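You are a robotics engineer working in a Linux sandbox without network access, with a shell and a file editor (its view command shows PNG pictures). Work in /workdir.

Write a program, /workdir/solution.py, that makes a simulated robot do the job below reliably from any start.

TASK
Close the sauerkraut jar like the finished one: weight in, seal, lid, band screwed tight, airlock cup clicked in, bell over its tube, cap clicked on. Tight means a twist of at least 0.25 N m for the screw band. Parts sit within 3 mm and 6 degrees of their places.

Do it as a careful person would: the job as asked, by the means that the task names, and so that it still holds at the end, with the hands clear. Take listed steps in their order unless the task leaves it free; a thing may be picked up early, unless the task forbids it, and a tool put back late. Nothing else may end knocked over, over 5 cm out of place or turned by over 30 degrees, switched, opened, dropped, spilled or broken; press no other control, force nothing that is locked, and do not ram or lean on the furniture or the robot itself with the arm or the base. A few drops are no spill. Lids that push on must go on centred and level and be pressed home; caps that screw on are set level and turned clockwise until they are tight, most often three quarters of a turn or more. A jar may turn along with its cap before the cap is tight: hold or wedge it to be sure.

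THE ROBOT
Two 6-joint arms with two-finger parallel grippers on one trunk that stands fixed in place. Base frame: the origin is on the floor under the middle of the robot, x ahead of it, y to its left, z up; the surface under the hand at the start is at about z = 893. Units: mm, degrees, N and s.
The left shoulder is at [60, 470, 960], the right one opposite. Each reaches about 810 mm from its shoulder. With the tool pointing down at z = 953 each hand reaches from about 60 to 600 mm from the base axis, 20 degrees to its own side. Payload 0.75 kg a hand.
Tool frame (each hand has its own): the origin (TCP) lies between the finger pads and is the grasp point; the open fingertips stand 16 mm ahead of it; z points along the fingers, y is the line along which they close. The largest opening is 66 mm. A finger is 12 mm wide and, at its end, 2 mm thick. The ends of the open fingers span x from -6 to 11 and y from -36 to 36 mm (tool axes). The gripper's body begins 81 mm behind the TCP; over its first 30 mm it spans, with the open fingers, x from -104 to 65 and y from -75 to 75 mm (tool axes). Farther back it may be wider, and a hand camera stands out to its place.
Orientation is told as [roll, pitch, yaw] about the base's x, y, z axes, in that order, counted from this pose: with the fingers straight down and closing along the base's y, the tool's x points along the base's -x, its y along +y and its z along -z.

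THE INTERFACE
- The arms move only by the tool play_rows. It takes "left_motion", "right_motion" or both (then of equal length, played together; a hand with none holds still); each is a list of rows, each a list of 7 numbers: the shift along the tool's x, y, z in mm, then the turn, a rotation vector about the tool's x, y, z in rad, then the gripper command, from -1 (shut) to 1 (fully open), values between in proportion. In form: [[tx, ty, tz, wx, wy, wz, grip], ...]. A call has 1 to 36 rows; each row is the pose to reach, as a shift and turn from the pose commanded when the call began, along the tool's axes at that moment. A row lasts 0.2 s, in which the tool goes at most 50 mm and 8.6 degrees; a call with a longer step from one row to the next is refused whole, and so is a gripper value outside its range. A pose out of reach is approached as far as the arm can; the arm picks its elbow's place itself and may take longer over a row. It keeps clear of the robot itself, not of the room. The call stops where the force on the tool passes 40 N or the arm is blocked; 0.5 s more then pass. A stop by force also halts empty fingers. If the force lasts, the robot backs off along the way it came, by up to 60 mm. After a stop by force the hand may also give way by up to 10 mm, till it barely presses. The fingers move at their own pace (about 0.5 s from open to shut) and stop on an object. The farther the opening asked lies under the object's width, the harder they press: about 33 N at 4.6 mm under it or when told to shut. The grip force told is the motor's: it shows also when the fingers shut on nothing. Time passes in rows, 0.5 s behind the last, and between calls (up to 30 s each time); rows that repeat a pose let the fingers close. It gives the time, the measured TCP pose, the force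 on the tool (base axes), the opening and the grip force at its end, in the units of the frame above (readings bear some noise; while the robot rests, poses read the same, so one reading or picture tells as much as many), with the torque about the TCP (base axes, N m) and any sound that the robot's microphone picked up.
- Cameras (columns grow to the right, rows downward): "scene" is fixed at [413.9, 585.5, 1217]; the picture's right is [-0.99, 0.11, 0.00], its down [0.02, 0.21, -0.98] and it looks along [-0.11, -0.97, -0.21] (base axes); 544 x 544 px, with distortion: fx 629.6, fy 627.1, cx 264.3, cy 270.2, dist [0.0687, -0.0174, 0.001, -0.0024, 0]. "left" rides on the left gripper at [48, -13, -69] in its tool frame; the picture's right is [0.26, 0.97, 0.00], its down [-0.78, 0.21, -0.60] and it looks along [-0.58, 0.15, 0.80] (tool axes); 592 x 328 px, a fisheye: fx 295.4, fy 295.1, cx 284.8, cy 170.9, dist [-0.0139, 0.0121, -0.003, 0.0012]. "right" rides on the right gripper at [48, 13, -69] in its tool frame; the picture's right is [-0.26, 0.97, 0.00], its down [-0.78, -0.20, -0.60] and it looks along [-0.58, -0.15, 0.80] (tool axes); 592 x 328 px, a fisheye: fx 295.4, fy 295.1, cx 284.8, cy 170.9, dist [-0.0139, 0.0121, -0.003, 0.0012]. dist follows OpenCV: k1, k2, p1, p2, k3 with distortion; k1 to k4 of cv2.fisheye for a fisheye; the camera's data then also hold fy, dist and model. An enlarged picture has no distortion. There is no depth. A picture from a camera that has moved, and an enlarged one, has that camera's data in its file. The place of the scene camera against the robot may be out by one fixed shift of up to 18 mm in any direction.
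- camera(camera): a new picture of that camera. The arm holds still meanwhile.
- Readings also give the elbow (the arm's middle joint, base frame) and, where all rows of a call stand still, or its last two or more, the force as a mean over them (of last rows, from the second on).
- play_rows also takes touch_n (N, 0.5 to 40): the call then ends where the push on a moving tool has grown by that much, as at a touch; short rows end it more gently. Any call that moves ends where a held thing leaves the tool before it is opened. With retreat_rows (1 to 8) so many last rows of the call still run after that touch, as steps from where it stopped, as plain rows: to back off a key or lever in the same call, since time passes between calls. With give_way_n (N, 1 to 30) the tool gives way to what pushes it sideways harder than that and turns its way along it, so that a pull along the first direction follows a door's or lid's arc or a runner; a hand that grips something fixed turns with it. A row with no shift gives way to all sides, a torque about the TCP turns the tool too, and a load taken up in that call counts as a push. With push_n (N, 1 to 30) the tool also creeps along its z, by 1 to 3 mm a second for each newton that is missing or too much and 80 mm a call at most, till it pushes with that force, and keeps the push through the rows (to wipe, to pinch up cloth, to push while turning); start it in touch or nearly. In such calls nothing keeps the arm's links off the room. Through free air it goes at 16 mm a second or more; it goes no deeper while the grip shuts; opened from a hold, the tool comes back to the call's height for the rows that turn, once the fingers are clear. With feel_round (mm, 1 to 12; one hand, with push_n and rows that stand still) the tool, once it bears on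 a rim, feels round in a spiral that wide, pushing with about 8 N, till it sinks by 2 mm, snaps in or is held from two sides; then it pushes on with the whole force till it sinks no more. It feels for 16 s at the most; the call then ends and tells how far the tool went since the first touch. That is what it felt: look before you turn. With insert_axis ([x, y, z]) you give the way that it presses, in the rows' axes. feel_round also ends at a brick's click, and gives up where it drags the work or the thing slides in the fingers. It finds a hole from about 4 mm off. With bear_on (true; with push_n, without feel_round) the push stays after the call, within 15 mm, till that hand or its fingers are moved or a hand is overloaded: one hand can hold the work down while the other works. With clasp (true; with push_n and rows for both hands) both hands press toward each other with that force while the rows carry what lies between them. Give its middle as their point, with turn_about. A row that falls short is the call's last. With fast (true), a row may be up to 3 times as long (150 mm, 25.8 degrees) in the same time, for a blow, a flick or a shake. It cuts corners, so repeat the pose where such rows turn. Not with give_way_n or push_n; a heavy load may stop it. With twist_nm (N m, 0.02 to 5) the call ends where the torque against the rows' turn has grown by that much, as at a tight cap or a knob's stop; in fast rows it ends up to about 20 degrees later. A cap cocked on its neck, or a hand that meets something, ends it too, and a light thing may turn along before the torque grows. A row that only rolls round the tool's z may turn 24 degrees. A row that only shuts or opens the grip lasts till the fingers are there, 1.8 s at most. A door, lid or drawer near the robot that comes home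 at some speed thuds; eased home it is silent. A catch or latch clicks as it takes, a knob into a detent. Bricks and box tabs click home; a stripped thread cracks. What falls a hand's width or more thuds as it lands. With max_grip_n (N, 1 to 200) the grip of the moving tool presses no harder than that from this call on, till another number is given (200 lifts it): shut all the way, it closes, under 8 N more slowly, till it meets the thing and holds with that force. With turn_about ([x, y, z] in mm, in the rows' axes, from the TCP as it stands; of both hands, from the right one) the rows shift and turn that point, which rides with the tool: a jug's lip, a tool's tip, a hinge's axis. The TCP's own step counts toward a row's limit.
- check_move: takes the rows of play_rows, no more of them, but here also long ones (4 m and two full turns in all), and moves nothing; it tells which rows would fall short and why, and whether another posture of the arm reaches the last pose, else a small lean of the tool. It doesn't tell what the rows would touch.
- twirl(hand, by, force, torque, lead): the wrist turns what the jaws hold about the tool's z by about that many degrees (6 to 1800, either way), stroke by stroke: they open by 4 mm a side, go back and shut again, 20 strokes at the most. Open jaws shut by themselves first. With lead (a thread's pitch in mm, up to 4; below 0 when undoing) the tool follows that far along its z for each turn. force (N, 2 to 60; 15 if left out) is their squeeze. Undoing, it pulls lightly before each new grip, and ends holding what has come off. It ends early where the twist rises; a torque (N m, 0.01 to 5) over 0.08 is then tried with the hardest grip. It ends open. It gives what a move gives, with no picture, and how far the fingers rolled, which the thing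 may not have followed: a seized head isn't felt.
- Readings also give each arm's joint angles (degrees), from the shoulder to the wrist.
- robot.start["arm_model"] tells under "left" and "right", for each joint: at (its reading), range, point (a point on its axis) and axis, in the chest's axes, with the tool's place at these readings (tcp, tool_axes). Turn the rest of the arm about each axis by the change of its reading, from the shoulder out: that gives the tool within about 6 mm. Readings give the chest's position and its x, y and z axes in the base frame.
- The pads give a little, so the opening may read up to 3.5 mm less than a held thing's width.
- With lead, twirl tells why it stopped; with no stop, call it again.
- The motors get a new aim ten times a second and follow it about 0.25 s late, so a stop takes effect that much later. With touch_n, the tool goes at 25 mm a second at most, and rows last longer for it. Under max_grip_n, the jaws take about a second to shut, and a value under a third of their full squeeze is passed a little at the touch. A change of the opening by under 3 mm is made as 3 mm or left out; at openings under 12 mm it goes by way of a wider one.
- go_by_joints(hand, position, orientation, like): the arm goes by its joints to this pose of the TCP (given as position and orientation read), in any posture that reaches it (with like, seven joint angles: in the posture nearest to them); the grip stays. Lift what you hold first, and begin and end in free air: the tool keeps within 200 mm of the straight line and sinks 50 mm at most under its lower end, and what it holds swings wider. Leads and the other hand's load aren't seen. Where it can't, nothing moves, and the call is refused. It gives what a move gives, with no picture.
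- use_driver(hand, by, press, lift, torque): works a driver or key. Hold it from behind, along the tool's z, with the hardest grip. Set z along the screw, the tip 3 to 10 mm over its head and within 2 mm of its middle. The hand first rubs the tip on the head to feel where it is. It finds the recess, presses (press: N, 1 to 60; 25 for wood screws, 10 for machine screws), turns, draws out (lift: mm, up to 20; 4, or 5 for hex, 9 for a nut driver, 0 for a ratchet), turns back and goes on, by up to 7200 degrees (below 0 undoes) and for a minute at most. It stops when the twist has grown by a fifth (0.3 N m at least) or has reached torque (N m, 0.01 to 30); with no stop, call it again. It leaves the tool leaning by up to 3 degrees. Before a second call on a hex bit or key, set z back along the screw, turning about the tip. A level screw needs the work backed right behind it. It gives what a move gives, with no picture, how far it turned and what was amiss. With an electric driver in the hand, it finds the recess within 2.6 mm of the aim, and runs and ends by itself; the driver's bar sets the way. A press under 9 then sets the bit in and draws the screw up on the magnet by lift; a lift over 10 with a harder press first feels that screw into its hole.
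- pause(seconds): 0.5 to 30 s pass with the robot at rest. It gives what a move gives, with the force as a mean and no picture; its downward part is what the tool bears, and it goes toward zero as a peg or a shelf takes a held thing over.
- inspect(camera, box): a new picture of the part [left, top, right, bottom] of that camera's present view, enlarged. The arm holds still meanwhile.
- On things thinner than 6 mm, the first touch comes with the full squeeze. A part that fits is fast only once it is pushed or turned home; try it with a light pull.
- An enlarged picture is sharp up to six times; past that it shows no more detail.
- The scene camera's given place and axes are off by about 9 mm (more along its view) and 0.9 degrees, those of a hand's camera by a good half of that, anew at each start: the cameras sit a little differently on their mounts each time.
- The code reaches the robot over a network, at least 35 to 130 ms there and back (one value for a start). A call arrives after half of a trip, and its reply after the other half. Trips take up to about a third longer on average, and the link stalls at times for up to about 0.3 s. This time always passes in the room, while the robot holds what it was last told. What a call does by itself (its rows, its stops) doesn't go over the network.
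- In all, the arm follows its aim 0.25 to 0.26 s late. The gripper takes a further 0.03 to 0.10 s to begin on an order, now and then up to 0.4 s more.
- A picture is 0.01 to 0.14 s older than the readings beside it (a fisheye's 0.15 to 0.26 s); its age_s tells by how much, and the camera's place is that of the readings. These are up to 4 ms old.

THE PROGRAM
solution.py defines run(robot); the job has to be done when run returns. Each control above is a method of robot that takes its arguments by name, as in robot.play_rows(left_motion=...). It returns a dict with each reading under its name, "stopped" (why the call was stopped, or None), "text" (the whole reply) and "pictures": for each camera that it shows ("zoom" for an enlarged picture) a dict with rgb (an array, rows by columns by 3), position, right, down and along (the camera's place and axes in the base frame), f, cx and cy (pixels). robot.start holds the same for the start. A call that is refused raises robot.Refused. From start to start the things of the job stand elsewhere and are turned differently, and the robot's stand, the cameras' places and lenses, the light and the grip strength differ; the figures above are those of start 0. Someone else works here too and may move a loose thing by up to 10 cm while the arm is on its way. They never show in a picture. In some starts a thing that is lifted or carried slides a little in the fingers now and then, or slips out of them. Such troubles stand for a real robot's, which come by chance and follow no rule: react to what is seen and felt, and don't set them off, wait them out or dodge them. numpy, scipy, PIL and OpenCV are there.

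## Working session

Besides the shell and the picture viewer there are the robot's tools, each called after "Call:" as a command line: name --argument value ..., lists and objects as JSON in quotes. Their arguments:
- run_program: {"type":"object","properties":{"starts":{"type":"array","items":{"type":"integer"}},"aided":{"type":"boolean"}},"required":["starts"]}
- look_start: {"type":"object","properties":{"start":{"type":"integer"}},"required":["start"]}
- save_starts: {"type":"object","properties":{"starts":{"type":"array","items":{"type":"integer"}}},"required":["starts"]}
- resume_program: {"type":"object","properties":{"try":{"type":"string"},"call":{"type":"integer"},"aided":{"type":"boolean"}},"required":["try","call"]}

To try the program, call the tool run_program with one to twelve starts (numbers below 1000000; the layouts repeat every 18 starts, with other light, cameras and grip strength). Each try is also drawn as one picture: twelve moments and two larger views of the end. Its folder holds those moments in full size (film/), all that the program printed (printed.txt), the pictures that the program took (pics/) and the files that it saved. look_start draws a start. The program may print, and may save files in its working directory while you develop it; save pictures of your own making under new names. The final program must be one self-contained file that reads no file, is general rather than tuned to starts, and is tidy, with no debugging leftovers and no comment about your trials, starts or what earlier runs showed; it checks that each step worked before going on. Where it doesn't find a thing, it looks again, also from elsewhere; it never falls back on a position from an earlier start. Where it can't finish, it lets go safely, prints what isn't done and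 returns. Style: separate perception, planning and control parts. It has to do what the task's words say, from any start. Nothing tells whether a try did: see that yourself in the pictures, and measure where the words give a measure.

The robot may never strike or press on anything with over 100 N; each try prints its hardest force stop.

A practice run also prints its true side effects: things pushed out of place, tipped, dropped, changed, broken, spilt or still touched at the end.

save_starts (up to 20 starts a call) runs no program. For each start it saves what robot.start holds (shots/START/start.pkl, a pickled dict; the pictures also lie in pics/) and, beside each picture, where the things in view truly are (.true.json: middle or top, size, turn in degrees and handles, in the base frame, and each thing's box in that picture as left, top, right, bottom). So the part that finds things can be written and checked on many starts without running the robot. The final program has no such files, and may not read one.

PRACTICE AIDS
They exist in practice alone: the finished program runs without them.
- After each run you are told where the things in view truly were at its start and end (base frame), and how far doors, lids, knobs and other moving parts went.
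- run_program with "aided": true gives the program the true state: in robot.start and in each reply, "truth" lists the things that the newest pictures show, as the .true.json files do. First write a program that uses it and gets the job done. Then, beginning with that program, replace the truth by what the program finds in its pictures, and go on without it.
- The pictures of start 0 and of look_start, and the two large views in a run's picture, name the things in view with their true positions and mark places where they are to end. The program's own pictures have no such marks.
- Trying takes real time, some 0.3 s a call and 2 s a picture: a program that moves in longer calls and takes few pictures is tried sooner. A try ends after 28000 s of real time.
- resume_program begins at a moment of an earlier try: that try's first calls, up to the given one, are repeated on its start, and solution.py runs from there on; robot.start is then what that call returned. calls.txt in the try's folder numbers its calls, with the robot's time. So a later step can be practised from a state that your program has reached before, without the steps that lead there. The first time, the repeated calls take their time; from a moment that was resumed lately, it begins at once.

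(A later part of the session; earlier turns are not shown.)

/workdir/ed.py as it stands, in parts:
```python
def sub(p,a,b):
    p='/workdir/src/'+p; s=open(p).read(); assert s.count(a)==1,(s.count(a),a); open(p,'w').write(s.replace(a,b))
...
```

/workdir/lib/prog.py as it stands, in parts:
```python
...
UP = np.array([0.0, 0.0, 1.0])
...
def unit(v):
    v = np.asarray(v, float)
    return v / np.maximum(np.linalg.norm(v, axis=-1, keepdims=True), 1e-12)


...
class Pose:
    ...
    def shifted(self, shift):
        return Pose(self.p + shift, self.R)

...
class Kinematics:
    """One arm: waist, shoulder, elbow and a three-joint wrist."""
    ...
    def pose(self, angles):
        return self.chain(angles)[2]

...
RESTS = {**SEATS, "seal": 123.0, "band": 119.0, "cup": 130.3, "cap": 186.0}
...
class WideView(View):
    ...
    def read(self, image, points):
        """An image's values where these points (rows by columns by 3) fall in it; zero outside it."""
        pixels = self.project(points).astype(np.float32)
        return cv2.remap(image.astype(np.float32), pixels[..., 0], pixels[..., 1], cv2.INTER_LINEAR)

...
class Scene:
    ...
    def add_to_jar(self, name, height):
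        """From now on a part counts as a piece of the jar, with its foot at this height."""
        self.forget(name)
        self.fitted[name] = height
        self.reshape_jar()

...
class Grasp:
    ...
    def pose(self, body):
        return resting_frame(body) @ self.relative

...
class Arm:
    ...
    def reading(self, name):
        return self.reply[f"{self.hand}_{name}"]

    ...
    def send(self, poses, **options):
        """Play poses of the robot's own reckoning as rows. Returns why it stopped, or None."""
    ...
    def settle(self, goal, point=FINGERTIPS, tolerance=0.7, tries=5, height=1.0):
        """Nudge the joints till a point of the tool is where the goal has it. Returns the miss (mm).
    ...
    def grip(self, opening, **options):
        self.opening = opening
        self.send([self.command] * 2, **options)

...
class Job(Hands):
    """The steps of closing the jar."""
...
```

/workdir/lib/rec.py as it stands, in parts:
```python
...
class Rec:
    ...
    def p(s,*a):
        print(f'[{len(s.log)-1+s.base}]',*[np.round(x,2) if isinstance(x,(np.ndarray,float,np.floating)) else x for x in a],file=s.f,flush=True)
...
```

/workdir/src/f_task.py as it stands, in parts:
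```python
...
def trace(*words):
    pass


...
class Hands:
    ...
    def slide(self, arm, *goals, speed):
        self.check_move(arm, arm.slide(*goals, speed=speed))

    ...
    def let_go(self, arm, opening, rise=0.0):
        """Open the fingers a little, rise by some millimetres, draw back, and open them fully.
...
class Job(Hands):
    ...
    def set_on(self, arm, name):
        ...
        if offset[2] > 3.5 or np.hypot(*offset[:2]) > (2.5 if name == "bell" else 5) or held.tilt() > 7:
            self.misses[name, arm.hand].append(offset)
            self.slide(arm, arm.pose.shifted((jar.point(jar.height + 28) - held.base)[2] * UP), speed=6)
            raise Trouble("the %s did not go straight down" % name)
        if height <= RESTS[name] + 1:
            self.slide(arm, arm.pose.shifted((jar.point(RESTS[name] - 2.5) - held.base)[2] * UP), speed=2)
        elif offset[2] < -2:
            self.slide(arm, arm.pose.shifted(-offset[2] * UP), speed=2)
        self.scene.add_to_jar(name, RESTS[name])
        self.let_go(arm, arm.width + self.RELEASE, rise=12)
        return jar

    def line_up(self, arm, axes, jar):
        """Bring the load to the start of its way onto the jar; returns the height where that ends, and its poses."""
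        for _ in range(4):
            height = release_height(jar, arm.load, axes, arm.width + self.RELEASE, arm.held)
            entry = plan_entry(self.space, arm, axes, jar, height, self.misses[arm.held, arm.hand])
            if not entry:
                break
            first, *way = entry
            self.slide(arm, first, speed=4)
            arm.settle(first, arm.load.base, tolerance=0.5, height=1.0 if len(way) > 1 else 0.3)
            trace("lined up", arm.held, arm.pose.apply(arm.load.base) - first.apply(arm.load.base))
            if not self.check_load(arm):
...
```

```bash
cd /workdir && sed -n 1,335p src/f_task.py
```

```text
# ================================================================ the job

def trace(*words):
    pass


def show(view, fit, others, label):
    pass


class Hands:
    """The two arms at work on the scene: finding, taking and moving things."""
    TABLE = 893.0

    def __init__(self, robot):
        self.link = Link(robot)
        self.arms = [Arm(self.link, hand) for hand in ("left", "right")]
        self.scene = Scene([arm.camera for arm in self.arms], self.TABLE)
        self.space, self.bodies = Space(self.scene), self.scene.bodies
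        self.last_seen = {}

    # ------------------------------------------------------------ getting about

    def check_move(self, arm, stopped):
        """Deal with a move that ended early."""
        if stopped and arm.load:
            arm.grip(arm.opening)
            self.check_grip(arm)
        if stopped:
            raise Trouble("the %s arm was %s" % (arm.hand, stopped))

    def check_grip(self, arm):
        """If the load is gone from the fingers, it has to be looked for under them, on the jar or on the table."""
        if arm.width < 0.5 * arm.grasp.hold.width:
            fallen, arm.load = arm.load.carried(arm.pose), None
            self.lose(arm.held, fallen)
            if "jar" in self.bodies and np.hypot(*(fallen.base - self.bodies["jar"].base)[:2]) < 40:
                self.scene.add_to_jar(arm.held, RESTS[arm.held])
            arm.grip(FULL_OPENING, max_grip_n=200)
            raise Trouble("the %s slipped out of the fingers" % arm.held)

    def travel(self, arm, goal):
        route = plan_route(self.space, arm.kinematics, arm.angles, arm.kinematics.solve(goal)[0], arm.width, arm.load)
        if route is None:
            raise Trouble("there is no free way for the %s arm" % arm.hand)
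        for part in (route[:3], route[min(3, len(route) - 1):]) if arm.adrift else (route,):
            self.check_move(arm, arm.follow(part, free=True))

    def slide(self, arm, *goals, speed):
        self.check_move(arm, arm.slide(*goals, speed=speed))

    def park(self, arm):
        home = Pose(arm.kinematics.shoulder + (170, -70 * arm.side, 200), tool_axes(-20 * arm.side, 0))
        if arm.pose.gap(home)[0] > 30:
            self.travel(arm, home)

    def take_over(self, arm):
        """Clear the other arm out of this one's way."""
        for other in self.arms:
            if other is not arm:
                self.park(other)

    # ------------------------------------------------------------ finding things

    def survey(self):
        """Find all things, get to know the arms' errors on them, and map the rest of the table."""
        views = [view for arm in self.arms for view in self.tour(arm, measuring=True)]
        views = [view.camera.locate(view) for view in views]
        self.scene.edges = find_table_edges(views, Space.CELLS, self.scene.table)
        for name in PATCHES:
            if name not in self.bodies and not self.examine(name, views) and name in (*SEATS, "jar"):
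                self.search(name)
        self.space.set_map(map_table(views, Space.CELLS, Space.HEIGHTS, self.scene.table, list(self.bodies.values())))

    def tour(self, arm, measuring=False):
        """Wide views of the table from above."""
        self.take_over(arm)
        views = []
        for pose in survey_poses(arm):
            self.travel(arm, pose)
            views.append(arm.look_round())
            if measuring:
                self.calibrate_mount(arm, views[-1])
                for name in PATCHES:
                    if name != "cup":
                        self.sight(arm, name, [view.camera.locate(view) for view in views])
        return views

    def calibrate_mount(self, arm, view):
        """Find where the camera sits from the fingertips, if they stand out against what is behind them."""
        behind = view.read(view.likeness("table"), view.tool.apply([[(3, y, 26) for y in range(-20, 21, 5)]]))
        if arm.camera.mount_support < 0.8 and behind.mean() > 0.5:
            shots = []
            for opening in (18.0, 42.0, FULL_OPENING):
                arm.grip(opening)
                tips = np.concatenate(both_fingers(box_points((-16, 16), (0, 14), (8, 16)), opening))
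                shots.append((arm.look(arm.pose.apply(tips)), arm.width))
            mount, support = fit_mount(shots, arm.camera.nominal)
            trace("mount", arm.hand, mount.p - arm.camera.nominal.p, support)
            if support > max(0.45, arm.camera.mount_support):
                arm.camera.fitted, arm.camera.mount_support = mount, support

    def sight(self, arm, name, views):
        """Measure a standing thing that the last of these wide views shows."""
        scene, leeway = self.scene, self.scene.leeway(arm.camera)
        guesses = [self.bodies[name]] if name in self.bodies else [
            Body(SHAPES[name], (*place[:2], scene.table)) for place in scene.candidates(views, name, Space.CELLS)[:2]]
        for guess in guesses:
            if scene.in_sight(views[-1], name, guess) and (name not in ("stand", "finished jar") or name not in self.bodies):
                view = arm.look_at(guess, leeway)
                fit = scene.measure(view, name, guess, leeway + 5)
                trace("sight", arm.hand, name, fit.base, fit.support, fit.score, fit.seen, scene.on_table(view, fit))
                if scene.on_table(view, fit):
                    scene.record(name, view, fit)
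                    return

    def examine(self, name, views):
        """Look closely at the places where these wide views suggest a thing; True once it is found."""
        for place in self.scene.candidates(views, name, Space.CELLS)[:4]:
            for arm, pose in plan_overlooks(self.space, self.arms, place)[:2]:
                self.take_over(arm)
                self.travel(arm, pose)
                view = arm.look_at(Body(self.scene.shapes[name], (*place[:2], self.scene.table)), 35)
                fit = self.scene.identify(view, name, place)
                trace("examine", arm.hand, name, place, fit.base, fit.axis, fit.support, fit.score, fit.seen)
                if self.scene.on_table(view, fit):
                    self.scene.record(name, view, fit)
                    return True
        return False

    def lose(self, name, body):
        self.scene.forget(name)
        self.last_seen[name] = body.middle()

    def search(self, name):
        """Make sure that a thing's place is known: look round where it was last, then over the whole table."""
        if name in self.bodies:
            return
        if name in self.last_seen:
            views = []
            for arm, pose in plan_overlooks(self.space, self.arms, np.r_[self.last_seen[name][:2], self.scene.table + 20])[:2]:
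                self.take_over(arm)
                self.travel(arm, pose)
                views.append(arm.look_round())
            if self.examine(name, views):
                return
        if not self.examine(name, [view for arm in self.arms for view in self.tour(arm)]):
            raise Trouble("the %s is nowhere to be seen" % name)

    def aim(self, arm, name, spread=3.0, before=None):
        """Where a thing lies as this arm sees it now; before is where it saw it from near by."""
        known = self.bodies[name]
        guess = (before or known).upper_part()
        for margin in (spread, 30):
            view = arm.look_at(guess, margin)
            fit = self.scene.measure(view, name, guess, margin)
            trace("aim", name, fit.pivot() - guess.pivot(), "tilt", angle_between(fit.axis, guess.axis),
                  "sup", fit.support, fit.score, fit.seen, np.sqrt(np.diag(fit.cov)[:3]))
            if fit.good(0.45 if margin < 30 else 0.55) and abs(fit.pivot()[2] - guess.pivot()[2]) < 8:
                self.scene.record(name, view, fit)
                if np.linalg.norm(self.bodies[name].pivot() - known.pivot()) > 15:
                    raise Trouble("the %s has been moved" % name)
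                return self.scene.local(before or self.bodies[name], view, fit)
        view = arm.look_round()
        trace("presence", name, presence(view, known, self.scene.hiders(view, name, known)))
        if presence(view, known, self.scene.hiders(view, name, known)) < 0.45:
            self.lose(name, known)
            raise Trouble("the %s is not where it was" % name)
        return before or known

    def check_load(self, arm, trust=0.0):
        """Measure how the part sits in the fingers; True if it has shifted there."""
        self.check_grip(arm)
        view = arm.look_at(arm.load.carried(arm.pose), 8)
        guess, fit = arm.load.carried(view.tool), find_load(view, trust)
        trace("load", arm.held, view.tool.R.T @ (fit.middle() - guess.middle()), "turned", angle_between(fit.axis, guess.axis),
              "sup", fit.support, fit.score, fit.seen, "w", arm.width)
        if fit.good():
            arm.load = fit.carried(view.tool.inverse())
        return fit.good() and apart(fit, guess)

    # ------------------------------------------------------------ taking and putting down

    def pick(self, name, grasp):
        arm, hold = grasp.arm, grasp.hold
        self.take_over(arm)
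        arm.grip(FULL_OPENING, max_grip_n=200)
        self.travel(arm, stand_off(grasp.pose(self.bodies[name])))
        body = self.aim(arm, name, 8)
        arm.opening = max(hold.opening, CLOSE_OPENING)
        self.slide(arm, stand_off(grasp.pose(body), CLOSE_OFF), speed=12)
        body = self.aim(arm, name)
        pose = grasp.pose(body)
        arm.grip(hold.opening)
        arm.settle(stand_off(pose, CLOSE_OFF), tolerance=1.0)
        self.slide(arm, pose, speed=5)
        miss = arm.settle(pose)
        arm.grip(0, max_grip_n=hold.squeeze)
        trace("grip", miss, arm.width, arm.reading("finger_force"))
        if miss > (14 if hold in SHIFTING_HOLDS.get(name, ()) else 6.5) or not hold.width - 5.5 < arm.width < hold.width + 3:
            self.let_go(arm, hold.opening)
            raise Trouble("the fingers did not get hold of the %s" % name)
        arm.load, arm.held, arm.grasp = body.carried(arm.pose.inverse()), name, grasp
        self.scene.forget(name)
        self.slide(arm, lifted(arm.kinematics, arm.pose, 35 if self.scene.perched(body) else 20), speed=8)
        self.check_load(arm, trust=0.5)

    def let_go(self, arm, opening, rise=0.0):
        """Open the fingers a little, rise by some millimetres, draw back, and open them fully.

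        Fingers that wedge in an opening are eased off and opened again higher up."""
        pose, arm.load = arm.pose.shifted(rise * UP), None
        arm.grip(min(opening, FULL_OPENING))
        if rise and arm.width < arm.opening - 2:
            arm.grip(arm.opening)
        if rise and arm.width < arm.opening - 2:
            trace("wedged", arm.width, arm.opening)
            arm.grip(arm.width - 3)
            self.slide(arm, pose, speed=4)
            arm.grip(opening)
        self.slide(arm, pose, stand_off(pose), speed=8)
        arm.grip(FULL_OPENING, max_grip_n=200)

    def put_down(self, arm, pose):
        """Lay the load on the table, with the tool near this pose."""
        self.travel(arm, plan_rest(self.space, arm, pose).shifted(20 * UP))
        self.check_load(arm)
        rest = plan_rest(self.space, arm, pose)
        self.slide(arm, rest, speed=5)
        arm.settle(rest, arm.load.middle(), tolerance=1.0, tries=2)
        self.bodies[arm.held] = at_rest(arm.load.carried(rest), self.scene.table)
        self.let_go(arm, arm.grasp.hold.opening)

    def set_aside(self, arm):
        """Put the load, if there is one, down at a free place."""
        if arm.load:
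            landings = plan_landings(self.space, arm.held, arm.grasp)
            self.put_down(arm, landings[0][2] if landings else arm.grasp.pose(arm.grasp.body))


class Job(Hands):
    """The steps of closing the jar."""
    TRIES = 8
    TIGHT, PITCH = 0.35, 3.5  # N m, mm
    JAR_WEIGHT = 5.0  # N
    RELEASE = 8.0  # mm by which the fingers open to let a part go
    # The jar is best moved before loose parts lie on its rim. What a move may cost before each of these goes on:
    MOVE_WORTH = {"seal": 56, "lid": 60, "band": np.inf}

    def __init__(self, robot):
        super().__init__(robot)
        self.snaps, self.misses, self.screwed = {}, collections.defaultdict(list), 0.0

    def steps(self):
        return [("survey of the table", self.survey), ("weight in", self.put_on, "weight"),
                ("seal on", self.push_in, "seal"), ("lid on", self.push_in, "lid"),
                ("band screwed tight", self.screw_on), ("cup clicked in", self.click_on, "cup"),
                ("bell over the tube", self.put_on, "bell"), ("cap clicked on", self.click_on, "cap")]

    def work(self):
        """Do the steps in turn; returns the names of those that are not done."""
        undone = itertools.dropwhile(lambda step: self.persist(*step), self.steps())
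        return [title for title, *_ in undone]

    def persist(self, title, step, *arguments):
        """Try a step till it works; a picture or a plan that makes no sense counts as a failed try."""
        for _ in range(self.TRIES):
            try:
                step(*arguments)
                return True
            except (Trouble, ArithmeticError, LookupError, ValueError, cv2.error) as trouble:
                trace("caught", trouble)
                print("%s: %s" % (title, trouble))
        return False

    def clear_away(self):
        """Put down whatever is held and take both hands out of the way."""
        for arm in sorted(self.arms, key=lambda arm: arm.load is None):
            self.persist("putting down", self.set_aside, arm)
            self.persist("parking", self.park, arm)

    # ------------------------------------------------------------ setting parts on

    def find_jar(self, name):
        """Make sure that the jar's place is known. If it can't be found with this part on it, the part has come off."""
        try:
            self.search("jar")
        except Trouble:
            if name not in self.scene.fitted:
                raise
            self.scene.take_from_jar(name)
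            self.last_seen[name], self.screwed = self.last_seen["jar"], 0.0
            self.search("jar")

    def put_on(self, name):
        """Set a part on the jar, unless it is there already, and see that it lies in its place."""
        self.find_jar(name)
        sights = self.sights_of_jar()
        if name not in self.scene.fitted:
            if name in self.MOVE_WORTH and not any(arm.load for arm in self.arms):
                self.bring_jar_near(self.MOVE_WORTH[name])
            arm = self.fetch(name)
            self.snaps[name] = self.link.snaps
            sights = itertools.chain([(arm, self.set_on(arm, name))], sights)
        self.check_seat(name, sights)

    def push_in(self, name):
        """Set a snug part on, and push it down if it has not dropped into its seat by itself."""
        self.put_on(name)
        if self.scene.fitted[name] > SEATS[name] + 1.5:
            self.check_seat(name, itertools.chain([self.press(name, 20)], self.sights_of_jar()))
        if self.scene.fitted[name] > SEATS[name] + 2.5:
            raise Trouble("the %s does not go down" % name)

    def click_on(self, name):
        """Set a part on and press it, harder and harder till it snaps home."""
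        if name not in self.scene.fitted or self.link.snaps == self.snaps.setdefault(name, self.link.snaps):
            self.put_on(name)
        if self.link.snaps == self.snaps[name]:
            self.press(name, 36)
        if self.link.snaps == self.snaps[name]:
            raise Trouble("the %s did not click" % name)
        self.scene.add_to_jar(name, SEATS[name])

    def fetch(self, name):
        """Get a part into a hand that can set it on the jar; an awkwardly placed one is shifted first.

        A close-fitting part that has turned in the fingers, or has missed twice, is put down and taken anew."""
        for arm in self.arms:
            if arm.load and arm.held == name and arm.grasp.hold not in SHIFTING_HOLDS.get(name, ()):
                if name not in HOOKED_IN or arm.grasp.skew(arm.load) < 12 and len(self.misses[name, arm.hand]) % 3 != 2:
                    return arm
            self.set_aside(arm)
```

```bash
cd /workdir && cp -r src src_ctx11 && cat dev.sh && cat build.py && ls lib && cat lib/dev*.py | head -150; ls runs/045_start53 runs/046_start36; grep -n "checkpoint\|ck_\|ck " runs/045_start53/out.txt runs/045_start47/out.txt runs/045_start56/out.txt runs/046_start36/out.txt runs/040_start29/out.txt | head -50
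```

```text
#!/bin/bash
# dev.sh [ckpath first last] | dev.sh - first last
cd /workdir; python3 build.py
if [ -z "$1" ] || [ "$1" = "-" ]; then ck=None; else ck="'$1'"; fi
cat > solution.py <<EOT
import sys
sys.path.insert(0,'/workdir/lib')
from exp import main
def run(robot): main(robot,$ck,${2:-0},${3:-99})
EOT
import glob,sys,ast
s=''.join(open(f).read() for f in sorted(glob.glob('/workdir/src/*.py')))
open('/workdir/lib/prog.py','w').write(s)
if len(sys.argv)>1:
    L=s.split('\n'); drop=set()
    for n in ast.walk(ast.parse(s)):
        if isinstance(n,ast.Expr) and isinstance(n.value,ast.Call) and getattr(n.value.func,'id','') in('trace','show'): drop|=set(range(n.lineno-1,n.end_lineno))
        if isinstance(n,ast.FunctionDef) and n.name in('trace','show'): drop|=set(range(n.lineno-1,n.end_lineno+2))
    s='\n'.join(l for i,l in enumerate(L) if i not in drop); compile(s,'s','exec')
    open('/workdir/solution.py','w').write(s)
__pycache__
campose.py
core.py
data.py
dev.py
dev2.py
exp.py
logs.py
prog.py
rec.py
shapes.py
surv.py
truth.py
vis.py
import numpy as np, time, pickle
from scipy.spatial.transform import Rotation as Rot
R0=np.diag([-1.,1,-1])
def ori2R(o): return Rot.from_euler('xyz',o,degrees=True).as_matrix()@R0
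def R2ori(R): return Rot.from_matrix(R@R0.T).as_euler('xyz',degrees=True)
def proj(p,X):
    d=np.array(X,float)-p['position']; x,y,z=d@p['right'],d@p['down'],d@p['along']
    if p.get('model')=='fisheye':
        r=np.hypot(x,y); th=np.arctan2(r,z); k=p['dist']
        td=th*(1+k[0]*th**2+k[1]*th**4+k[2]*th**6+k[3]*th**8)
        return p['cx']+p['f']*td*x/r,p['cy']+p['fy']*td*y/r
    return p['cx']+p['f']*x/z,p['cy']+p['f']*y/z
class Dev:
    def __init__(s,robot):
        s.r=robot; s.last=robot.start; s.grip={'left':1,'right':1}; s.log=[]; s.truth={}
        s.note(robot.start,'start')
    def note(s,r,tag):
        s.log.append((tag,r))
        for t in r.get('truth',[]) or []: s.truth[t['name']]=t
        if 'left_position' in r: s.last=r
    def call(s,name,tag='',**kw):
        t=time.time(); r=getattr(s.r,name)(**kw); r['wall']=time.time()-t; r['kw']=kw; s.note(r,tag or name); return r
    def pose(s,h): return np.array(s.last[h+'_position']),ori2R(s.last[h+'_orientation'])
    def move(s,h,p=None,R=None,g=None,step=30,ang=7,hold=0,tag='',**kw):
        p0,Rc=s.pose(h)
        d=np.zeros(3) if p is None else Rc.T@(np.array(p)-p0)
        w=np.zeros(3) if R is None else Rot.from_matrix(Rc.T@R).as_rotvec()
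        return s.rel(h,d,w,g,step,ang,hold,tag,**kw)
    def rel(s,h,d,w=(0,0,0),g=None,step=30,ang=7,hold=0,tag='',**kw):
        d=np.array(d,float);w=np.array(w,float)
        if g is not None: s.grip[h]=g
        n=int(max(1,np.ceil(np.linalg.norm(d)/step),np.ceil(np.degrees(np.linalg.norm(w))/ang)))
        rows=[[*(d*k/n),*(w*k/n),s.grip[h]] for k in range(1,n+1)]
        rows+= [rows[-1]]*hold
        r=s.call('play_rows',tag,**{h+'_motion':[[float(x) for x in r] for r in rows]},**kw)
        if getattr(s,"verbose",0): print(tag,h,'d',d.round(1),'->',r[h+'_position'],r[h+'_orientation'],'F',r[h+'_contact_force'],'w',r[h+'_grip_width'],r[h+'_finger_force'],r['stopped'],'%.1fs'%r['wall'],list(r['pictures']))
        return r
    def zoom(s,cam,box,tag=''):
        return s.call('inspect',tag,camera=cam,box=[int(b) for b in box])
    def save(s): pickle.dump(s.log,open('log.pkl','wb'))
from core import *
import pickle, time
from dev import Dev, proj, ori2R
def fish_box(pic,T,mount,pts,pad=6,minsize=60):
    P=T@mount
    p=dict(pic,position=P.p,right=P.R[:,0],down=P.R[:,1],along=P.R[:,2])
    uv=np.array([proj(p,x) for x in pts]); lo,hi=uv.min(0)-pad,uv.max(0)+pad
    c=(lo+hi)/2; h=np.maximum((hi-lo)/2,minsize/2); lo,hi=np.maximum(c-h,0),np.minimum(c+h,[592,328])
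    return [int(lo[0]),int(lo[1]),int(hi[0]),int(hi[1])]
def ball(c,r): return [np.array(c)+r*s*e for e in np.eye(3) for s in(1,-1)]
def grip_points():
    P=[]
    def box(x,y,z,n=4):
        P.extend([[a,b,c] for a in np.linspace(*x,n) for b in np.linspace(*y,7) for c in np.linspace(*z,3)])
    box((-26,26),(-76,76),(-111,-81)); box((38,66),(-27,27),(-95,-67)); box((-118,-30),(-24,24),(-140,-95),6)
    box((-32,34),(-56,56),(-81,-45)); box((-18,20),(-48,48),(-45,-15)); box((-6,11),(-37,37),(-15,16)); box((-35,35),(-35,35),(-230,-111))
    return np.array(P)
GP=grip_points()
def clearance(T,truth):
    X=T.apply(GP); d=X[:,2].min()-893
    for n,t in truth.items():
        if 'size' not in t or t['centre'][2]<890 or t['centre'][2]>1100: continue
        r=max(t['size'][:2])/2; top=t['foot_top_z'][1]
        if n=='waffle iron': r=150; top=1005
        if n=='airlock cup': r=36
        a=np.linalg.norm(X[:,:2]-t['centre'][:2],axis=1)-r; b=X[:,2]-top
        d=min(d,np.where((a>0)&(b>0),np.hypot(a,b),np.maximum(a,b)).min())
    return d
class Dev2(Dev):
    def __init__(s,robot):
        super().__init__(robot); st=robot.start
        s.K={h:Kinematics(st,h) for h in('left','right')}
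        s.mount={h:read_pose(st,h).inverse()@camera_pose(st['pictures'][h]) for h in s.K}
        s.cmd={h:read_pose(st,h) for h in s.K}
    def T(s,h): return read_pose(s.last,h)
    def go(s,h,goals,g=None,hold=2,step=35,ang=7,tag='',**kw):
        if isinstance(goals,Pose): goals=[goals]
        if g is not None: s.grip[h]=g
        path=[];a=s.cmd[h]
        for b in goals:
            d,an=a.gap(b); n=int(max(1,np.ceil(d/step),np.ceil(an/ang)))
            path+=[a.toward(b,k/n) for k in range(1,n+1)]; a=b
        path+=[a]*hold
        while path:
            part,path=path[:36],path[36:]
            inv=s.cmd[h].inverse()
            rows=[[float(x) for x in (*(inv@q).p,*turn_of((inv@q).R),s.grip[h])] for q in part]
            r=s.call('play_rows',tag,**{h+'_motion':rows},**kw)
            s.cmd[h]=part[-1]; r['cmd']=(part[-1].p,part[-1].R)
            if r['stopped']: print('STOP',tag,r['stopped']); s.cmd[h]=s.T(h); break
        return r
    def look(s,h,pts,tag='',**kw):
        b=fish_box(s.r.start['pictures'][h],s.T(h),s.mount[h],pts,**kw)
        if b[2]-b[0]<20 or b[3]-b[1]<20: return None
        return s.zoom(h,b,tag)
runs/045_start53:
calls.txt
ck_1.pkl
ck_2.pkl
ck_3.pkl
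ck_4.pkl
ck_5.pkl
ck_6.pkl
ck_7.pkl
ck_8.pkl
ck_9.pkl
film
film.png
log.pkl
nudges.txt
out.txt
ov
pics
printed.txt
solution.py

runs/046_start36:
calls.txt
ck_1.pkl
ck_2.pkl
ck_3.pkl
ck_4.pkl
ck_5.pkl
ck_6.pkl
ck_7.pkl
ck_8.pkl
film
film.png
log.pkl
nudges.txt
out.txt
ov
pics
printed.txt
solution.py
runs/045_start53/out.txt:137:[260] neck 54.2 30.8 [-0.32 -0.61  0.07]
runs/045_start53/out.txt:160:[314] neck 54.0 31.1 [-0.18  0.66  0.52]
runs/045_start47/out.txt:137:[253] neck 54.0 32.9 [ 0.22 -0.19  0.27]
runs/045_start47/out.txt:158:[313] neck 54.0 33.2 [-0.23 -0.19 -0.16]
runs/045_start56/out.txt:151:[266] neck 54.1 33.1 [ 0.84  0.26 -0.45]
runs/045_start56/out.txt:174:[319] neck 53.8 32.8 [-0.43 -0.36  0.51]
runs/046_start36/out.txt:79:[127] neck 52.8 30.6 [ 0.28 -0.06  1.31]
runs/046_start36/out.txt:139:[267] neck 53.8 30.6 [ 0.7  -0.61 -0.34]
runs/040_start29/out.txt:144:[276] neck 54.0 33.0
runs/040_start29/out.txt:145:[297] neck 53.6 32.9
```

```bash
cd /workdir && cat lib/exp.py; for r in 045_start53 045_start47 045_start56 046_start36 040_start29; do echo == $r; grep -n -i "^==\|step\|^--" runs/$r/out.txt | tail -4; done; tail -32 runs/045_start53/out.txt | cut -c1-170
```

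```text
import prog
from truth import *
from rec import Rec
import os,traceback,time
def overlay(view,b,others=(),label=''):
    im=view.rgb[...,::-1].copy(); o=Outline(view,b,others)
    if len(o.points):
        off,tr=find_edges(view,o,3)
        for p,bd,f,t in zip(o.pixels,o.border,off,tr):
            c=((0,255,0) if bd else (255,255,0)) if abs(f)<1.5 and t>0.2 else (255,0,255)
            cv2.circle(im,(int(p[0]*16),int(p[1]*16)),24,c,-1,cv2.LINE_AA,4)
    cv2.putText(im,label,(4,30),0,1,(0,0,0),5);cv2.putText(im,label,(4,30),0,1,(255,255,255),2); return im
def hook(R):
    def trace(*a):
        if a[0]=='nudge': print(len(R.log)-1+R.base,*np.round(a[1:],3),file=open('nudges.txt','a'))
        elif a[0]!='caught': R.p(*a)
        elif not isinstance(a[1],Trouble): R.p(traceback.format_exc())
    prog.trace=trace; os.makedirs('ov',exist_ok=True)
    def show(view,b,others,label):
        n=len(R.log)-1+R.base
        cv2.imwrite('ov/%03d_%s.jpg'%(n,label.replace(' ','_')),overlay(view,b,others,'%d %s %.2f'%(n,label,b.support)),[1,80])
    prog.show=show
def truths(R,J,final=False):
    R.p('TIME',J.arms[0].reply['time_s'],J.arms[1].reply['time_s'],'wall',time.time()-R.t0,'cpu',time.process_time(),'table',J.scene.table)
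    if 'sauerkraut jar' not in R.truth: return
    for m,t in R.truth.items():
        n=NAMES.get(m)
        if n in J.bodies and (R.first or n=='jar'):
            b=J.bodies[n]; R.p('  ERR',n,(b.point(t['size'][2]/2)-t['centre']),b.axis,'tilt',t['tilt'])
    R.first=False
    tr(R,*(list(J.scene.fitted)[-1:] if not final else J.scene.fitted))
def checkpoint(R,J,tag):
    J.link.robot=None
    pickle.dump((J,len(R.log)-1+R.base,R.truth),open(f'ck_{tag}.pkl','wb'))
    J.link.robot=R
    R.p('CHECKPOINT',tag,len(R.log)-1+R.base)
def restore(robot,path):
    R=Rec(robot); J,R.base,R.truth=pickle.load(open('/workdir/runs/'+path,'rb')); hook(R); R.first=False
    J.link.robot=R
    for a in J.arms:
        old=a.pose; a.send([a.command]); g=old.gap(a.pose); R.p('restore gap',a.hand,g)
        if g[0]>4 or g[1]>2: a.command=a.kinematics.pose(a.angles-a.camera.offsets+a.slack.lead(np.zeros(6)))
    return R,J
def tr(R,*names):
    inv={v:k for k,v in NAMES.items()}; j=R.truth['sauerkraut jar']
    for n in names:
        t=R.truth.get(inv[n])
        if t: R.p('  TRUE',n,np.array(t['centre'][:2])-(j['centre'][:2] if n!='jar' else 0.),'z',np.array(t['foot_top_z'])-893,'tilt',t['tilt'],'yaw',t['yaw'])
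def odd(r): return [l for l in r['text'].split('\n') if not l.startswith(('left','right','chest','time_s'))]
def main(robot,ck=None,first=0,last=99):
    if ck: R,J=restore(robot,ck)
    else: R=Rec(robot); hook(R); J=Job(R)
    prog.print=lambda *a:R.p('PRINT',*a)
    try:
        undone=[]
        for k,step in list(enumerate(J.steps()))[first:last]:
            if not J.persist(*step): undone=[t for t,*_ in J.steps()[k:]]; break
            checkpoint(R,J,k+1); truths(R,J)
        J.clear_away(); R.p('UNDONE',undone); print('undone',undone); truths(R,J,True)
    except Exception:
        R.p(traceback.format_exc()); print(traceback.format_exc()[-600:])
    R.save()
== 045_start53
== 045_start47
== 045_start56
== 046_start36
== 040_start29
[486] aim jar [ 1.41 -3.41 -1.41] tilt 0.46 sup 0.71 0.38 108 [0.26 0.3  0.27]
[488] load cap [-0.1  -0.17 -0.03] turned 0.05 sup 0.85 0.86 149 w 39.8
[490] aim jar [ 0.23 -0.78 -0.56] tilt 0.82 sup 0.65 0.39 94 [0.17 0.21 0.19]
[496] lined up cap [ 0.01 -0.06 -0.71]
[497] load cap [ 0.   -0.09  0.01] turned 0.32 sup 0.79 0.81 151 w 39.8
[500] load cap [-0.02 -0.06 -0.13] turned 1.59 sup 0.81 0.83 150 w 39.8
[500] lowered cap 186.8 [-0.14 -0.39  1.24] 1.09
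[505] seat cap [-0.41  0.05  1.87] 0.7 1.0 0.75 150
[505] pressing right 15.0
[508] aim jar [-1.12  2.61  2.08] tilt 0.37 sup 0.83 0.69 251 [0.08 0.07 0.13]
[510] aim jar [ 0.11  0.18 -0.56] tilt 0.38 sup 0.76 0.59 361 [0.06 0.06 0.09]
[518] press cap 4 [-0.45  0.19 -0.36] [3.1, 3.9, 3.6] None
[519] press cap 8 [-1.29 -0.46 -0.74] [-2.6, -4.7, 1.0] None
[520] press cap 12 [-1.59 -0.7  -0.82] [-2.8, -2.3, 4.7] None
[521] press cap 16 [-1.96 -1.53 -0.9 ] [-2.4, -2.6, 10.2] None
[522] press cap 20 [-1.76 -1.43 -1.  ] [1.7, 2.0, 17.0] None
[523] EVENT play_rows ['heard: snap'] None
[523] press cap 24 [-1.28 -0.96 -2.09] [0.8, -0.1, 19.7] None
[526] CHECKPOINT 9 526
[526] TIME 867.5 901.7 wall 1339.91 cpu 112.01 table 893.15
[526]   ERR jar [-1.2  -2.14  0.97] [0. 0. 1.] tilt 0
[526]   TRUE cap [-1. -1.] z [185. 197.] tilt 0 yaw -148.0
[527] UNDONE []
[527] TIME 867.5 905.8 wall 1342.52 cpu 112.07 table 893.15
[527]   ERR jar [-1.2  -2.14  0.97] [0. 0. 1.] tilt 0
[527]   TRUE weight [ 2. -1.] z [ 90. 116.] tilt 0 yaw 97.0
[527]   TRUE seal [0. 0.] z [118. 127.] tilt 0 yaw -141.0
[527]   TRUE lid [-1. -1.] z [122. 144.] tilt 0 yaw 160.0
[527]   TRUE band [0. 0.] z [113. 132.] tilt 0 yaw 34.0
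[527]   TRUE cup [-1. -1.] z [130. 195.] tilt 0 yaw 64.0
[527]   TRUE bell [-3.  1.] z [153. 184.] tilt 0 yaw 27.0
[527]   TRUE cap [-1. -1.] z [185. 197.] tilt 0 yaw -148.0
```

```bash
cd /workdir && for r in 045_start53 045_start47 045_start56 046_start36 040_start29 045_start51 044_start30; do echo $r $(grep CHECKPOINT runs/$r/out.txt | tail -3); done; cat ed.py; python3 - <<'E'
import sys; sys.path.insert(0,'/workdir')
from ed import *
sub('src/f_task.py','''        self.scene.add_to_jar(name, RESTS[name])
        self.let_go(arm, arm.width + self.RELEASE, rise=12)
        return jar
''','''        self.scene.add_to_jar(name, RESTS[name])
        if "bell" in self.scene.fitted and name != "bell":
            self.ease_off(arm)
        self.let_go(arm, arm.width + self.RELEASE, rise=12)
        return jar

    def ease_off(self, arm):
        """Let barely shut fingers slide down the part, so that the jar rights itself. A jolt would shift the loose bell."""
        arm.grip(0, max_grip_n=1)
        trace("eased", arm.width, arm.reading("finger_force"), arm.pose.p)
        for _ in range(3):
            arm.slide(arm.pose.shifted(-2.5 * UP), speed=1)
            trace("eased", arm.width, arm.reading("finger_force"), arm.pose.p)
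        arm.send([arm.command], max_grip_n=12)
''')
E
sed -n '/def ease_off/,/^$/p' src/f_task.py
```

```text
045_start53 [406] CHECKPOINT 7 406 [469] CHECKPOINT 8 469 [526] CHECKPOINT 9 526
045_start47 [415] CHECKPOINT 7 415 [452] CHECKPOINT 8 452 [512] CHECKPOINT 9 512
045_start56 [401] CHECKPOINT 7 401 [432] CHECKPOINT 8 432 [504] CHECKPOINT 9 504
046_start36 [378] CHECKPOINT 6 378 [409] CHECKPOINT 7 409 [484] CHECKPOINT 8 484
040_start29 [407] CHECKPOINT 6 407 [447] CHECKPOINT 7 447 [507] CHECKPOINT 8 507
045_start51 [378] CHECKPOINT 7 378 [436] CHECKPOINT 8 436 [489] CHECKPOINT 9 489
044_start30 [400] CHECKPOINT 6 400 [434] CHECKPOINT 7 434 [493] CHECKPOINT 8 493
def sub(p,a,b):
    p='/workdir/src/'+p; s=open(p).read(); assert s.count(a)==1,(s.count(a),a); open(p,'w').write(s.replace(a,b))
def between(p,a,b,new):
    p='/workdir/src/'+p; s=open(p).read(); assert s.count(a)==1,(s.count(a),a); i=s.index(a); j=s.index(b,i+1) if b else len(s); open(p,'w').write(s[:i]+new+s[j:])Traceback (most recent call last):
  File "<stdin>", line 3, in <module>
  File "/workdir/ed.py", line 2, in sub
    p='/workdir/src/'+p; s=open(p).read(); assert s.count(a)==1,(s.count(a),a); open(p,'w').write(s.replace(a,b))
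                           ~~~~^^^
FileNotFoundError: [Errno 2] No such file or directory: '/workdir/src/src/f_task.py'
```

```bash
cd /workdir && python3 - <<'E'
import sys; sys.path.insert(0,'/workdir')
from ed import *
sub('f_task.py','''        self.scene.add_to_jar(name, RESTS[name])
        self.let_go(arm, arm.width + self.RELEASE, rise=12)
        return jar
''','''        self.scene.add_to_jar(name, RESTS[name])
        if "bell" in self.scene.fitted and name != "bell":
            self.ease_off(arm)
        self.let_go(arm, arm.width + self.RELEASE, rise=12)
        return jar

    def ease_off(self, arm):
        """Let barely shut fingers slide down the part, so that the jar rights itself. A jolt would shift the loose bell."""
        arm.grip(0, max_grip_n=1)
        trace("eased", arm.width, arm.reading("finger_force"), arm.pose.p)
        for _ in range(3):
            arm.slide(arm.pose.shifted(-2.5 * UP), speed=1)
            trace("eased", arm.width, arm.reading("finger_force"), arm.pose.p)
        arm.send([arm.command], max_grip_n=12)
''')
E
./dev.sh 045_start53/ck_8.pkl 7 99; cat solution.py
```

```text
import sys
sys.path.insert(0,'/workdir/lib')
from exp import main
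def run(robot): main(robot,'045_start53/ck_8.pkl',7,99)
```

Call:
resume_program --try "045_start53" --call 469 --aided true

```text
start 53: the program ran to its end; ended at 805 s after 2 calls; force stops 0; side effects: none; picture: runs/050_start53/film.png
truly, at the start (base frame, mm): sauerkraut jar middle [427.0, 35.0, 955.0], turned 99.0 degrees; pickle weight middle [504.0, -157.0, 906.0], turned 23.0 degrees; jar seal middle [334.0, -1.0, 898.0], turned -134.0 degrees; airlock lid middle [359.0, -136.0, 904.0], turned 136.0 degrees; airlock bell middle [439.0, -238.0, 908.0], turned -47.0 degrees; screw band middle [671.0, 75.0, 902.0], turned -92.0 degrees; airlock cup middle [404.0, 146.0, 910.0], turned 93.0 degrees; dust cap middle [490.0, -61.0, 899.0], turned -171.0 degrees; waffle iron lid middle [470.0, -348.0, 982.0], turned to -0.0 degrees (shut 0.0, open 100.0); airlock stand middle [532.0, 110.0, 903.0], turned -180.0 degrees; waffle iron dial middle [528.0, -262.0, 929.0], turned to 0.0 degrees (shut 0.0, open 90.0); waffle iron middle [470.0, -365.0, 929.0], turned -180.0 degrees; finished kraut jar middle [620.0, -30.0, 992.0], turned -135.0 degrees; batter jug middle [634.0, -159.0, 943.0], turned 110.0 degrees
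truly, at the end (base frame, mm): sauerkraut jar middle [382.0, -72.0, 955.0], turned 76.0 degrees; pickle weight middle [382.0, -71.0, 996.0], turned 97.0 degrees; jar seal middle [382.0, -72.0, 1016.0], turned -141.0 degrees; airlock lid middle [381.0, -73.0, 1026.0], turned 160.0 degrees; airlock bell middle [382.0, -73.0, 1061.0], turned 33.0 degrees; screw band middle [382.0, -72.0, 1016.0], turned 34.0 degrees; airlock cup middle [381.0, -73.0, 1055.0], turned 64.0 degrees; dust cap middle [490.0, -61.0, 899.0], turned -171.0 degrees; waffle iron lid middle [470.0, -348.0, 982.0], turned to -0.0 degrees (shut 0.0, open 100.0); waffle iron dial middle [528.0, -262.0, 929.0], turned to 0.0 degrees (shut 0.0, open 90.0); finished kraut jar middle [620.0, -30.0, 992.0], turned -135.0 degrees; waffle iron middle [470.0, -365.0, 929.0], turned -180.0 degrees; batter jug middle [634.0, -159.0, 943.0], turned 110.0 degrees; airlock stand middle [532.0, 110.0, 903.0], turned -180.0 degrees; top baking drawer middle [540.0, -44.0, 743.0], slid to 0.0 (shut 0.0, open 392.0)
truly, parts that move: waffle iron lid turns from 0 (shut) to 100 (open) degrees: -0 at the start, -0 to -0 on the way, -0 at the end; waffle iron dial turns from 0 (shut) to 90 (open) degrees: 0 at the start, 0 to 0 on the way, 0 at the end; top baking drawer slides from 0 (shut) to 392 (open) mm: 0 at the start, 0 to 0 on the way, 0 at the end; vacuum pump knob slides from 0 (shut) to 26 (open) mm: -0 at the start, -0 to -0 on the way, -0 at the end; vacuum canister lid turns from 0 (shut) to 102 (open) degrees: -0 at the start, -0 to -0 on the way, -0 at the end; vacuum release button slides from 0 (shut) to 3 (open) mm: -0 at the start, -0 to -0 on the way, -0 at the end; coffee mill crank turns from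 0 (shut) to 360 (open) degrees: -0 at the start, -0 to -0 on the way, -0 at the end; second baking drawer slides from 0 (shut) to 392 (open) mm: 0 at the start, 0 to 0 on the way, 0 at the end
fted(kinematics, pose, 20)], (name,)
                                                                        ~~~~~~^^^^^^^^^^^^^^^^^^^^^^
  File "/workdir/lib/prog.py", line 1199, in lifted
    return kinematics.pose(within_reach(kinematics, pose.shifted(height * UP)))
                           ~~~~~~~~~~~~^^^^^^^^^^^^^^^^^^^^^^^^^^^^^^^^^^^^^^^
  File "/workdir/lib/prog.py", line 1194, in within_reach
    return np.clip(kinematics.solve(pose)[0], *kinematics.limits)
                                               ^^^^^^^^^^^^^^^^^
AttributeError: 'Kinematics' object has no attribute 'limits'
```

```bash
cd /workdir && grep -n "class Kinematics" -A32 src/a_geometry.py | head -60; cat lib/rec.py | head -50
```

```text
108:class Kinematics:
109-    """One arm: waist, shoulder, elbow and a three-joint wrist."""
110-
111-    def __init__(self, start, hand):
112-        model = start["arm_model"][hand]
113-        chest = Pose(start["chest position"], np.array(start["chest axes"]).T)
114-        self.joints = [i for i, (low, high) in enumerate(model["range"]) if high > low]
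115-        self.limits = np.array(model["range"], float)[self.joints].T + [[4], [-4]]
116-        self.limits[0, 4] = 12  # a straight wrist can't be steered
117-        self.points = chest.apply(np.array(model["point"])[self.joints])
118-        self.axes = unit(np.array(model["axis"])[self.joints] @ chest.R.T)
119-        self.tool = read_pose(start, hand)
120-        self.points, self.axes, self.tool = self.chain(-np.array(model["at"])[self.joints])
121-        self.shoulder = self.points[1]
122-        self.wrist = self.tool.local(self.points[4])
123-        self.ahead = unit(np.cross(self.axes[1], UP))
124-        self.aside = np.cross(self.axes[0], self.ahead)
125-        upper, fore = self.points[2] - self.points[1], self.points[4] - self.points[2]
126-        self.lengths = np.linalg.norm(upper), np.linalg.norm(fore)
127-        self.slopes = np.arctan2(upper[2], upper @ self.ahead), np.arctan2(fore[2], fore @ self.ahead)
128-        self.wrist_axes = np.array([np.cross(self.axes[4], self.axes[3]), self.axes[4], self.axes[3]])
129-        self.span = sum(self.lengths)
130-
131-    def chain(self, angles):
132-        """The joints' points and axes and the tool's pose at these angles."""
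133-        frame, points, axes = Pose(), [], []
134-        for point, axis, angle in zip(self.points, self.axes, angles):
135-            points.append(frame.apply(point))
136-            axes.append(frame.R @ axis)
137-            R = spin(axis, angle)
138-            frame = frame @ Pose(point - R @ point, R)
139-        return np.array(points), np.array(axes), frame @ self.tool
140-
import pickle,time,numpy as np,cv2
class Rec:
    """dev wrapper: logs calls"""
    def __init__(s,robot):
        s.r=robot; s.start=robot.start; s.Refused=robot.Refused; s.log=[('start',{},robot.start)]; s.truth={}; s.base=0; s.f=open('out.txt','w'); s.note(robot.start); s.t0=time.time(); s.first=True
    def note(s,r):
        for t in r.get('truth',[]) or []: s.truth[t['name']]=t
    def __getattr__(s,name):
        if name.startswith('__'): raise AttributeError(name)
        def f(**kw):
            t=time.time(); r=getattr(s.r,name)(**kw); r['wall']=(t,time.time()); s.note(r)
            q=dict(r)
            if q.get('pictures'): q['pictures']={k:{**p,'rgb':None,'jpg':cv2.imencode('.jpg',np.asarray(p['rgb'],np.uint8),[1,97,cv2.IMWRITE_JPEG_SAMPLING_FACTOR,cv2.IMWRITE_JPEG_SAMPLING_FACTOR_444])[1]} for k,p in q['pictures'].items()}
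            s.log.append((name,kw,q))
            o=[l for l in r['text'].split('\n') if l.startswith(('heard',))]
            if o or r['stopped']: s.p('EVENT',name,o,r['stopped'])
            return r
        return f
    def p(s,*a):
        print(f'[{len(s.log)-1+s.base}]',*[np.round(x,2) if isinstance(x,(np.ndarray,float,np.floating)) else x for x in a],file=s.f,flush=True)
    def save(s): pickle.dump(s.log,open('log.pkl','wb'))
np.set_printoptions(suppress=True,linewidth=170)
```

```bash
cd /workdir && python3 - <<'E'
s=open('lib/exp.py').read()
s=s.replace("""    J.link.robot=R
    for a in J.arms:
        old=a.pose""","""    J.link.robot=R
    for a in J.arms:
        if not hasattr(a.kinematics,'limits'): a.kinematics.limits=prog.Kinematics(J.link.start,a.hand).limits
        old=a.pose""")
open('lib/exp.py','w').write(s)
E
cat > lib/exp2.py <<'E'
import prog, exp
from prog import *
def state(J,tag):
    R=J.link.robot; T=R.truth; c=np.array(T['airlock cup']['centre']); j=np.array(T['sauerkraut jar']['centre'])
    R.p('   S',tag,'jar',j[:2],'cup-jar',(c-j)[:2],'t',T['airlock cup']['tilt'],'cap-jar',(np.array(T['dust cap']['centre'])-j),'t',T['dust cap']['tilt'],'bell-cup',(np.array(T['airlock bell']['centre'])-c)[:2],'t',T['airlock bell']['tilt'])
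def ease(self,arm):
    home=arm.pose; ahead=np.cross(unit(home.R[:,1]*(1,1,0)),UP); arm.load=None
    R=self.link.robot; R.p('ahead',ahead)
    for d in (0,3,-3,4,-4):
        if d:
            arm.slide(home,speed=2); arm.settle(home,tolerance=0.6); arm.grip(0,max_grip_n=14); state(self,'gripped')
            arm.slide(home.shifted(d*ahead),speed=1)
        state(self,'offset %d'%d)
        arm.grip(0,max_grip_n=1); R.p('w',arm.width,arm.reading('finger_force')); state(self,'light')
        for _ in range(4):
            s=arm.slide(arm.pose.shifted(-2.5*UP),speed=1); state(self,'slid %s %s %s'%(np.round(arm.pose.p-home.p,1),arm.reading('finger_force'),s))
        arm.grip(arm.width+8,max_grip_n=12); state(self,'open %.1f'%arm.width)
    arm.slide(home,speed=2); arm.settle(home,tolerance=0.6); arm.grip(0,max_grip_n=14)
prog.Job.ease_off=ease
E
./dev.sh 045_start53/ck_8.pkl 7 99; sed -i 's/^from exp import main/import exp2\nfrom exp import main/' solution.py; cat solution.py
```

```text
import sys
sys.path.insert(0,'/workdir/lib')
import exp2
from exp import main
def run(robot): main(robot,'045_start53/ck_8.pkl',7,99)
```

Call:
resume_program --try "045_start53" --call 469 --aided true

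```text
start 53: the program ran to its end; ended at 1022 s after 128 calls; force stops 0; side effects: none; picture: runs/051_start53/film.png
truly, at the start (base frame, mm): sauerkraut jar middle [427.0, 35.0, 955.0], turned 99.0 degrees; pickle weight middle [504.0, -157.0, 906.0], turned 23.0 degrees; jar seal middle [334.0, -1.0, 898.0], turned -134.0 degrees; airlock lid middle [359.0, -136.0, 904.0], turned 136.0 degrees; airlock bell middle [439.0, -238.0, 908.0], turned -47.0 degrees; screw band middle [671.0, 75.0, 902.0], turned -92.0 degrees; airlock cup middle [404.0, 146.0, 910.0], turned 93.0 degrees; dust cap middle [490.0, -61.0, 899.0], turned -171.0 degrees; waffle iron lid middle [470.0, -348.0, 982.0], turned to -0.0 degrees (shut 0.0, open 100.0); airlock stand middle [532.0, 110.0, 903.0], turned -180.0 degrees; waffle iron dial middle [528.0, -262.0, 929.0], turned to 0.0 degrees (shut 0.0, open 90.0); waffle iron middle [470.0, -365.0, 929.0], turned -180.0 degrees; finished kraut jar middle [620.0, -30.0, 992.0], turned -135.0 degrees; batter jug middle [634.0, -159.0, 943.0], turned 110.0 degrees
truly, at the end (base frame, mm): sauerkraut jar middle [382.0, -73.0, 955.0], turned 76.0 degrees; pickle weight middle [383.0, -73.0, 996.0], turned 97.0 degrees; airlock lid middle [381.0, -74.0, 1026.0], turned 160.0 degrees; airlock bell middle [383.0, -76.0, 1061.0], turned 34.0 degrees; screw band middle [382.0, -73.0, 1016.0], turned 34.0 degrees; airlock cup middle [381.0, -74.0, 1055.0], turned 64.0 degrees; dust cap middle [381.0, -74.0, 1084.0], turned -163.0 degrees; waffle iron lid middle [470.0, -348.0, 982.0], turned to -0.0 degrees (shut 0.0, open 100.0); waffle iron middle [470.0, -365.0, 929.0], turned -180.0 degrees; waffle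 iron dial middle [528.0, -262.0, 929.0], turned to 0.0 degrees (shut 0.0, open 90.0)
truly, parts that move: waffle iron lid turns from 0 (shut) to 100 (open) degrees: -0 at the start, -0 to -0 on the way, -0 at the end; waffle iron dial turns from 0 (shut) to 90 (open) degrees: 0 at the start, 0 to 0 on the way, 0 at the end; top baking drawer slides from 0 (shut) to 392 (open) mm: 0 at the start, 0 to 0 on the way, 0 at the end; second baking drawer slides from 0 (shut) to 392 (open) mm: 0 at the start, 0 to 0 on the way, 0 at the end
undone []
```

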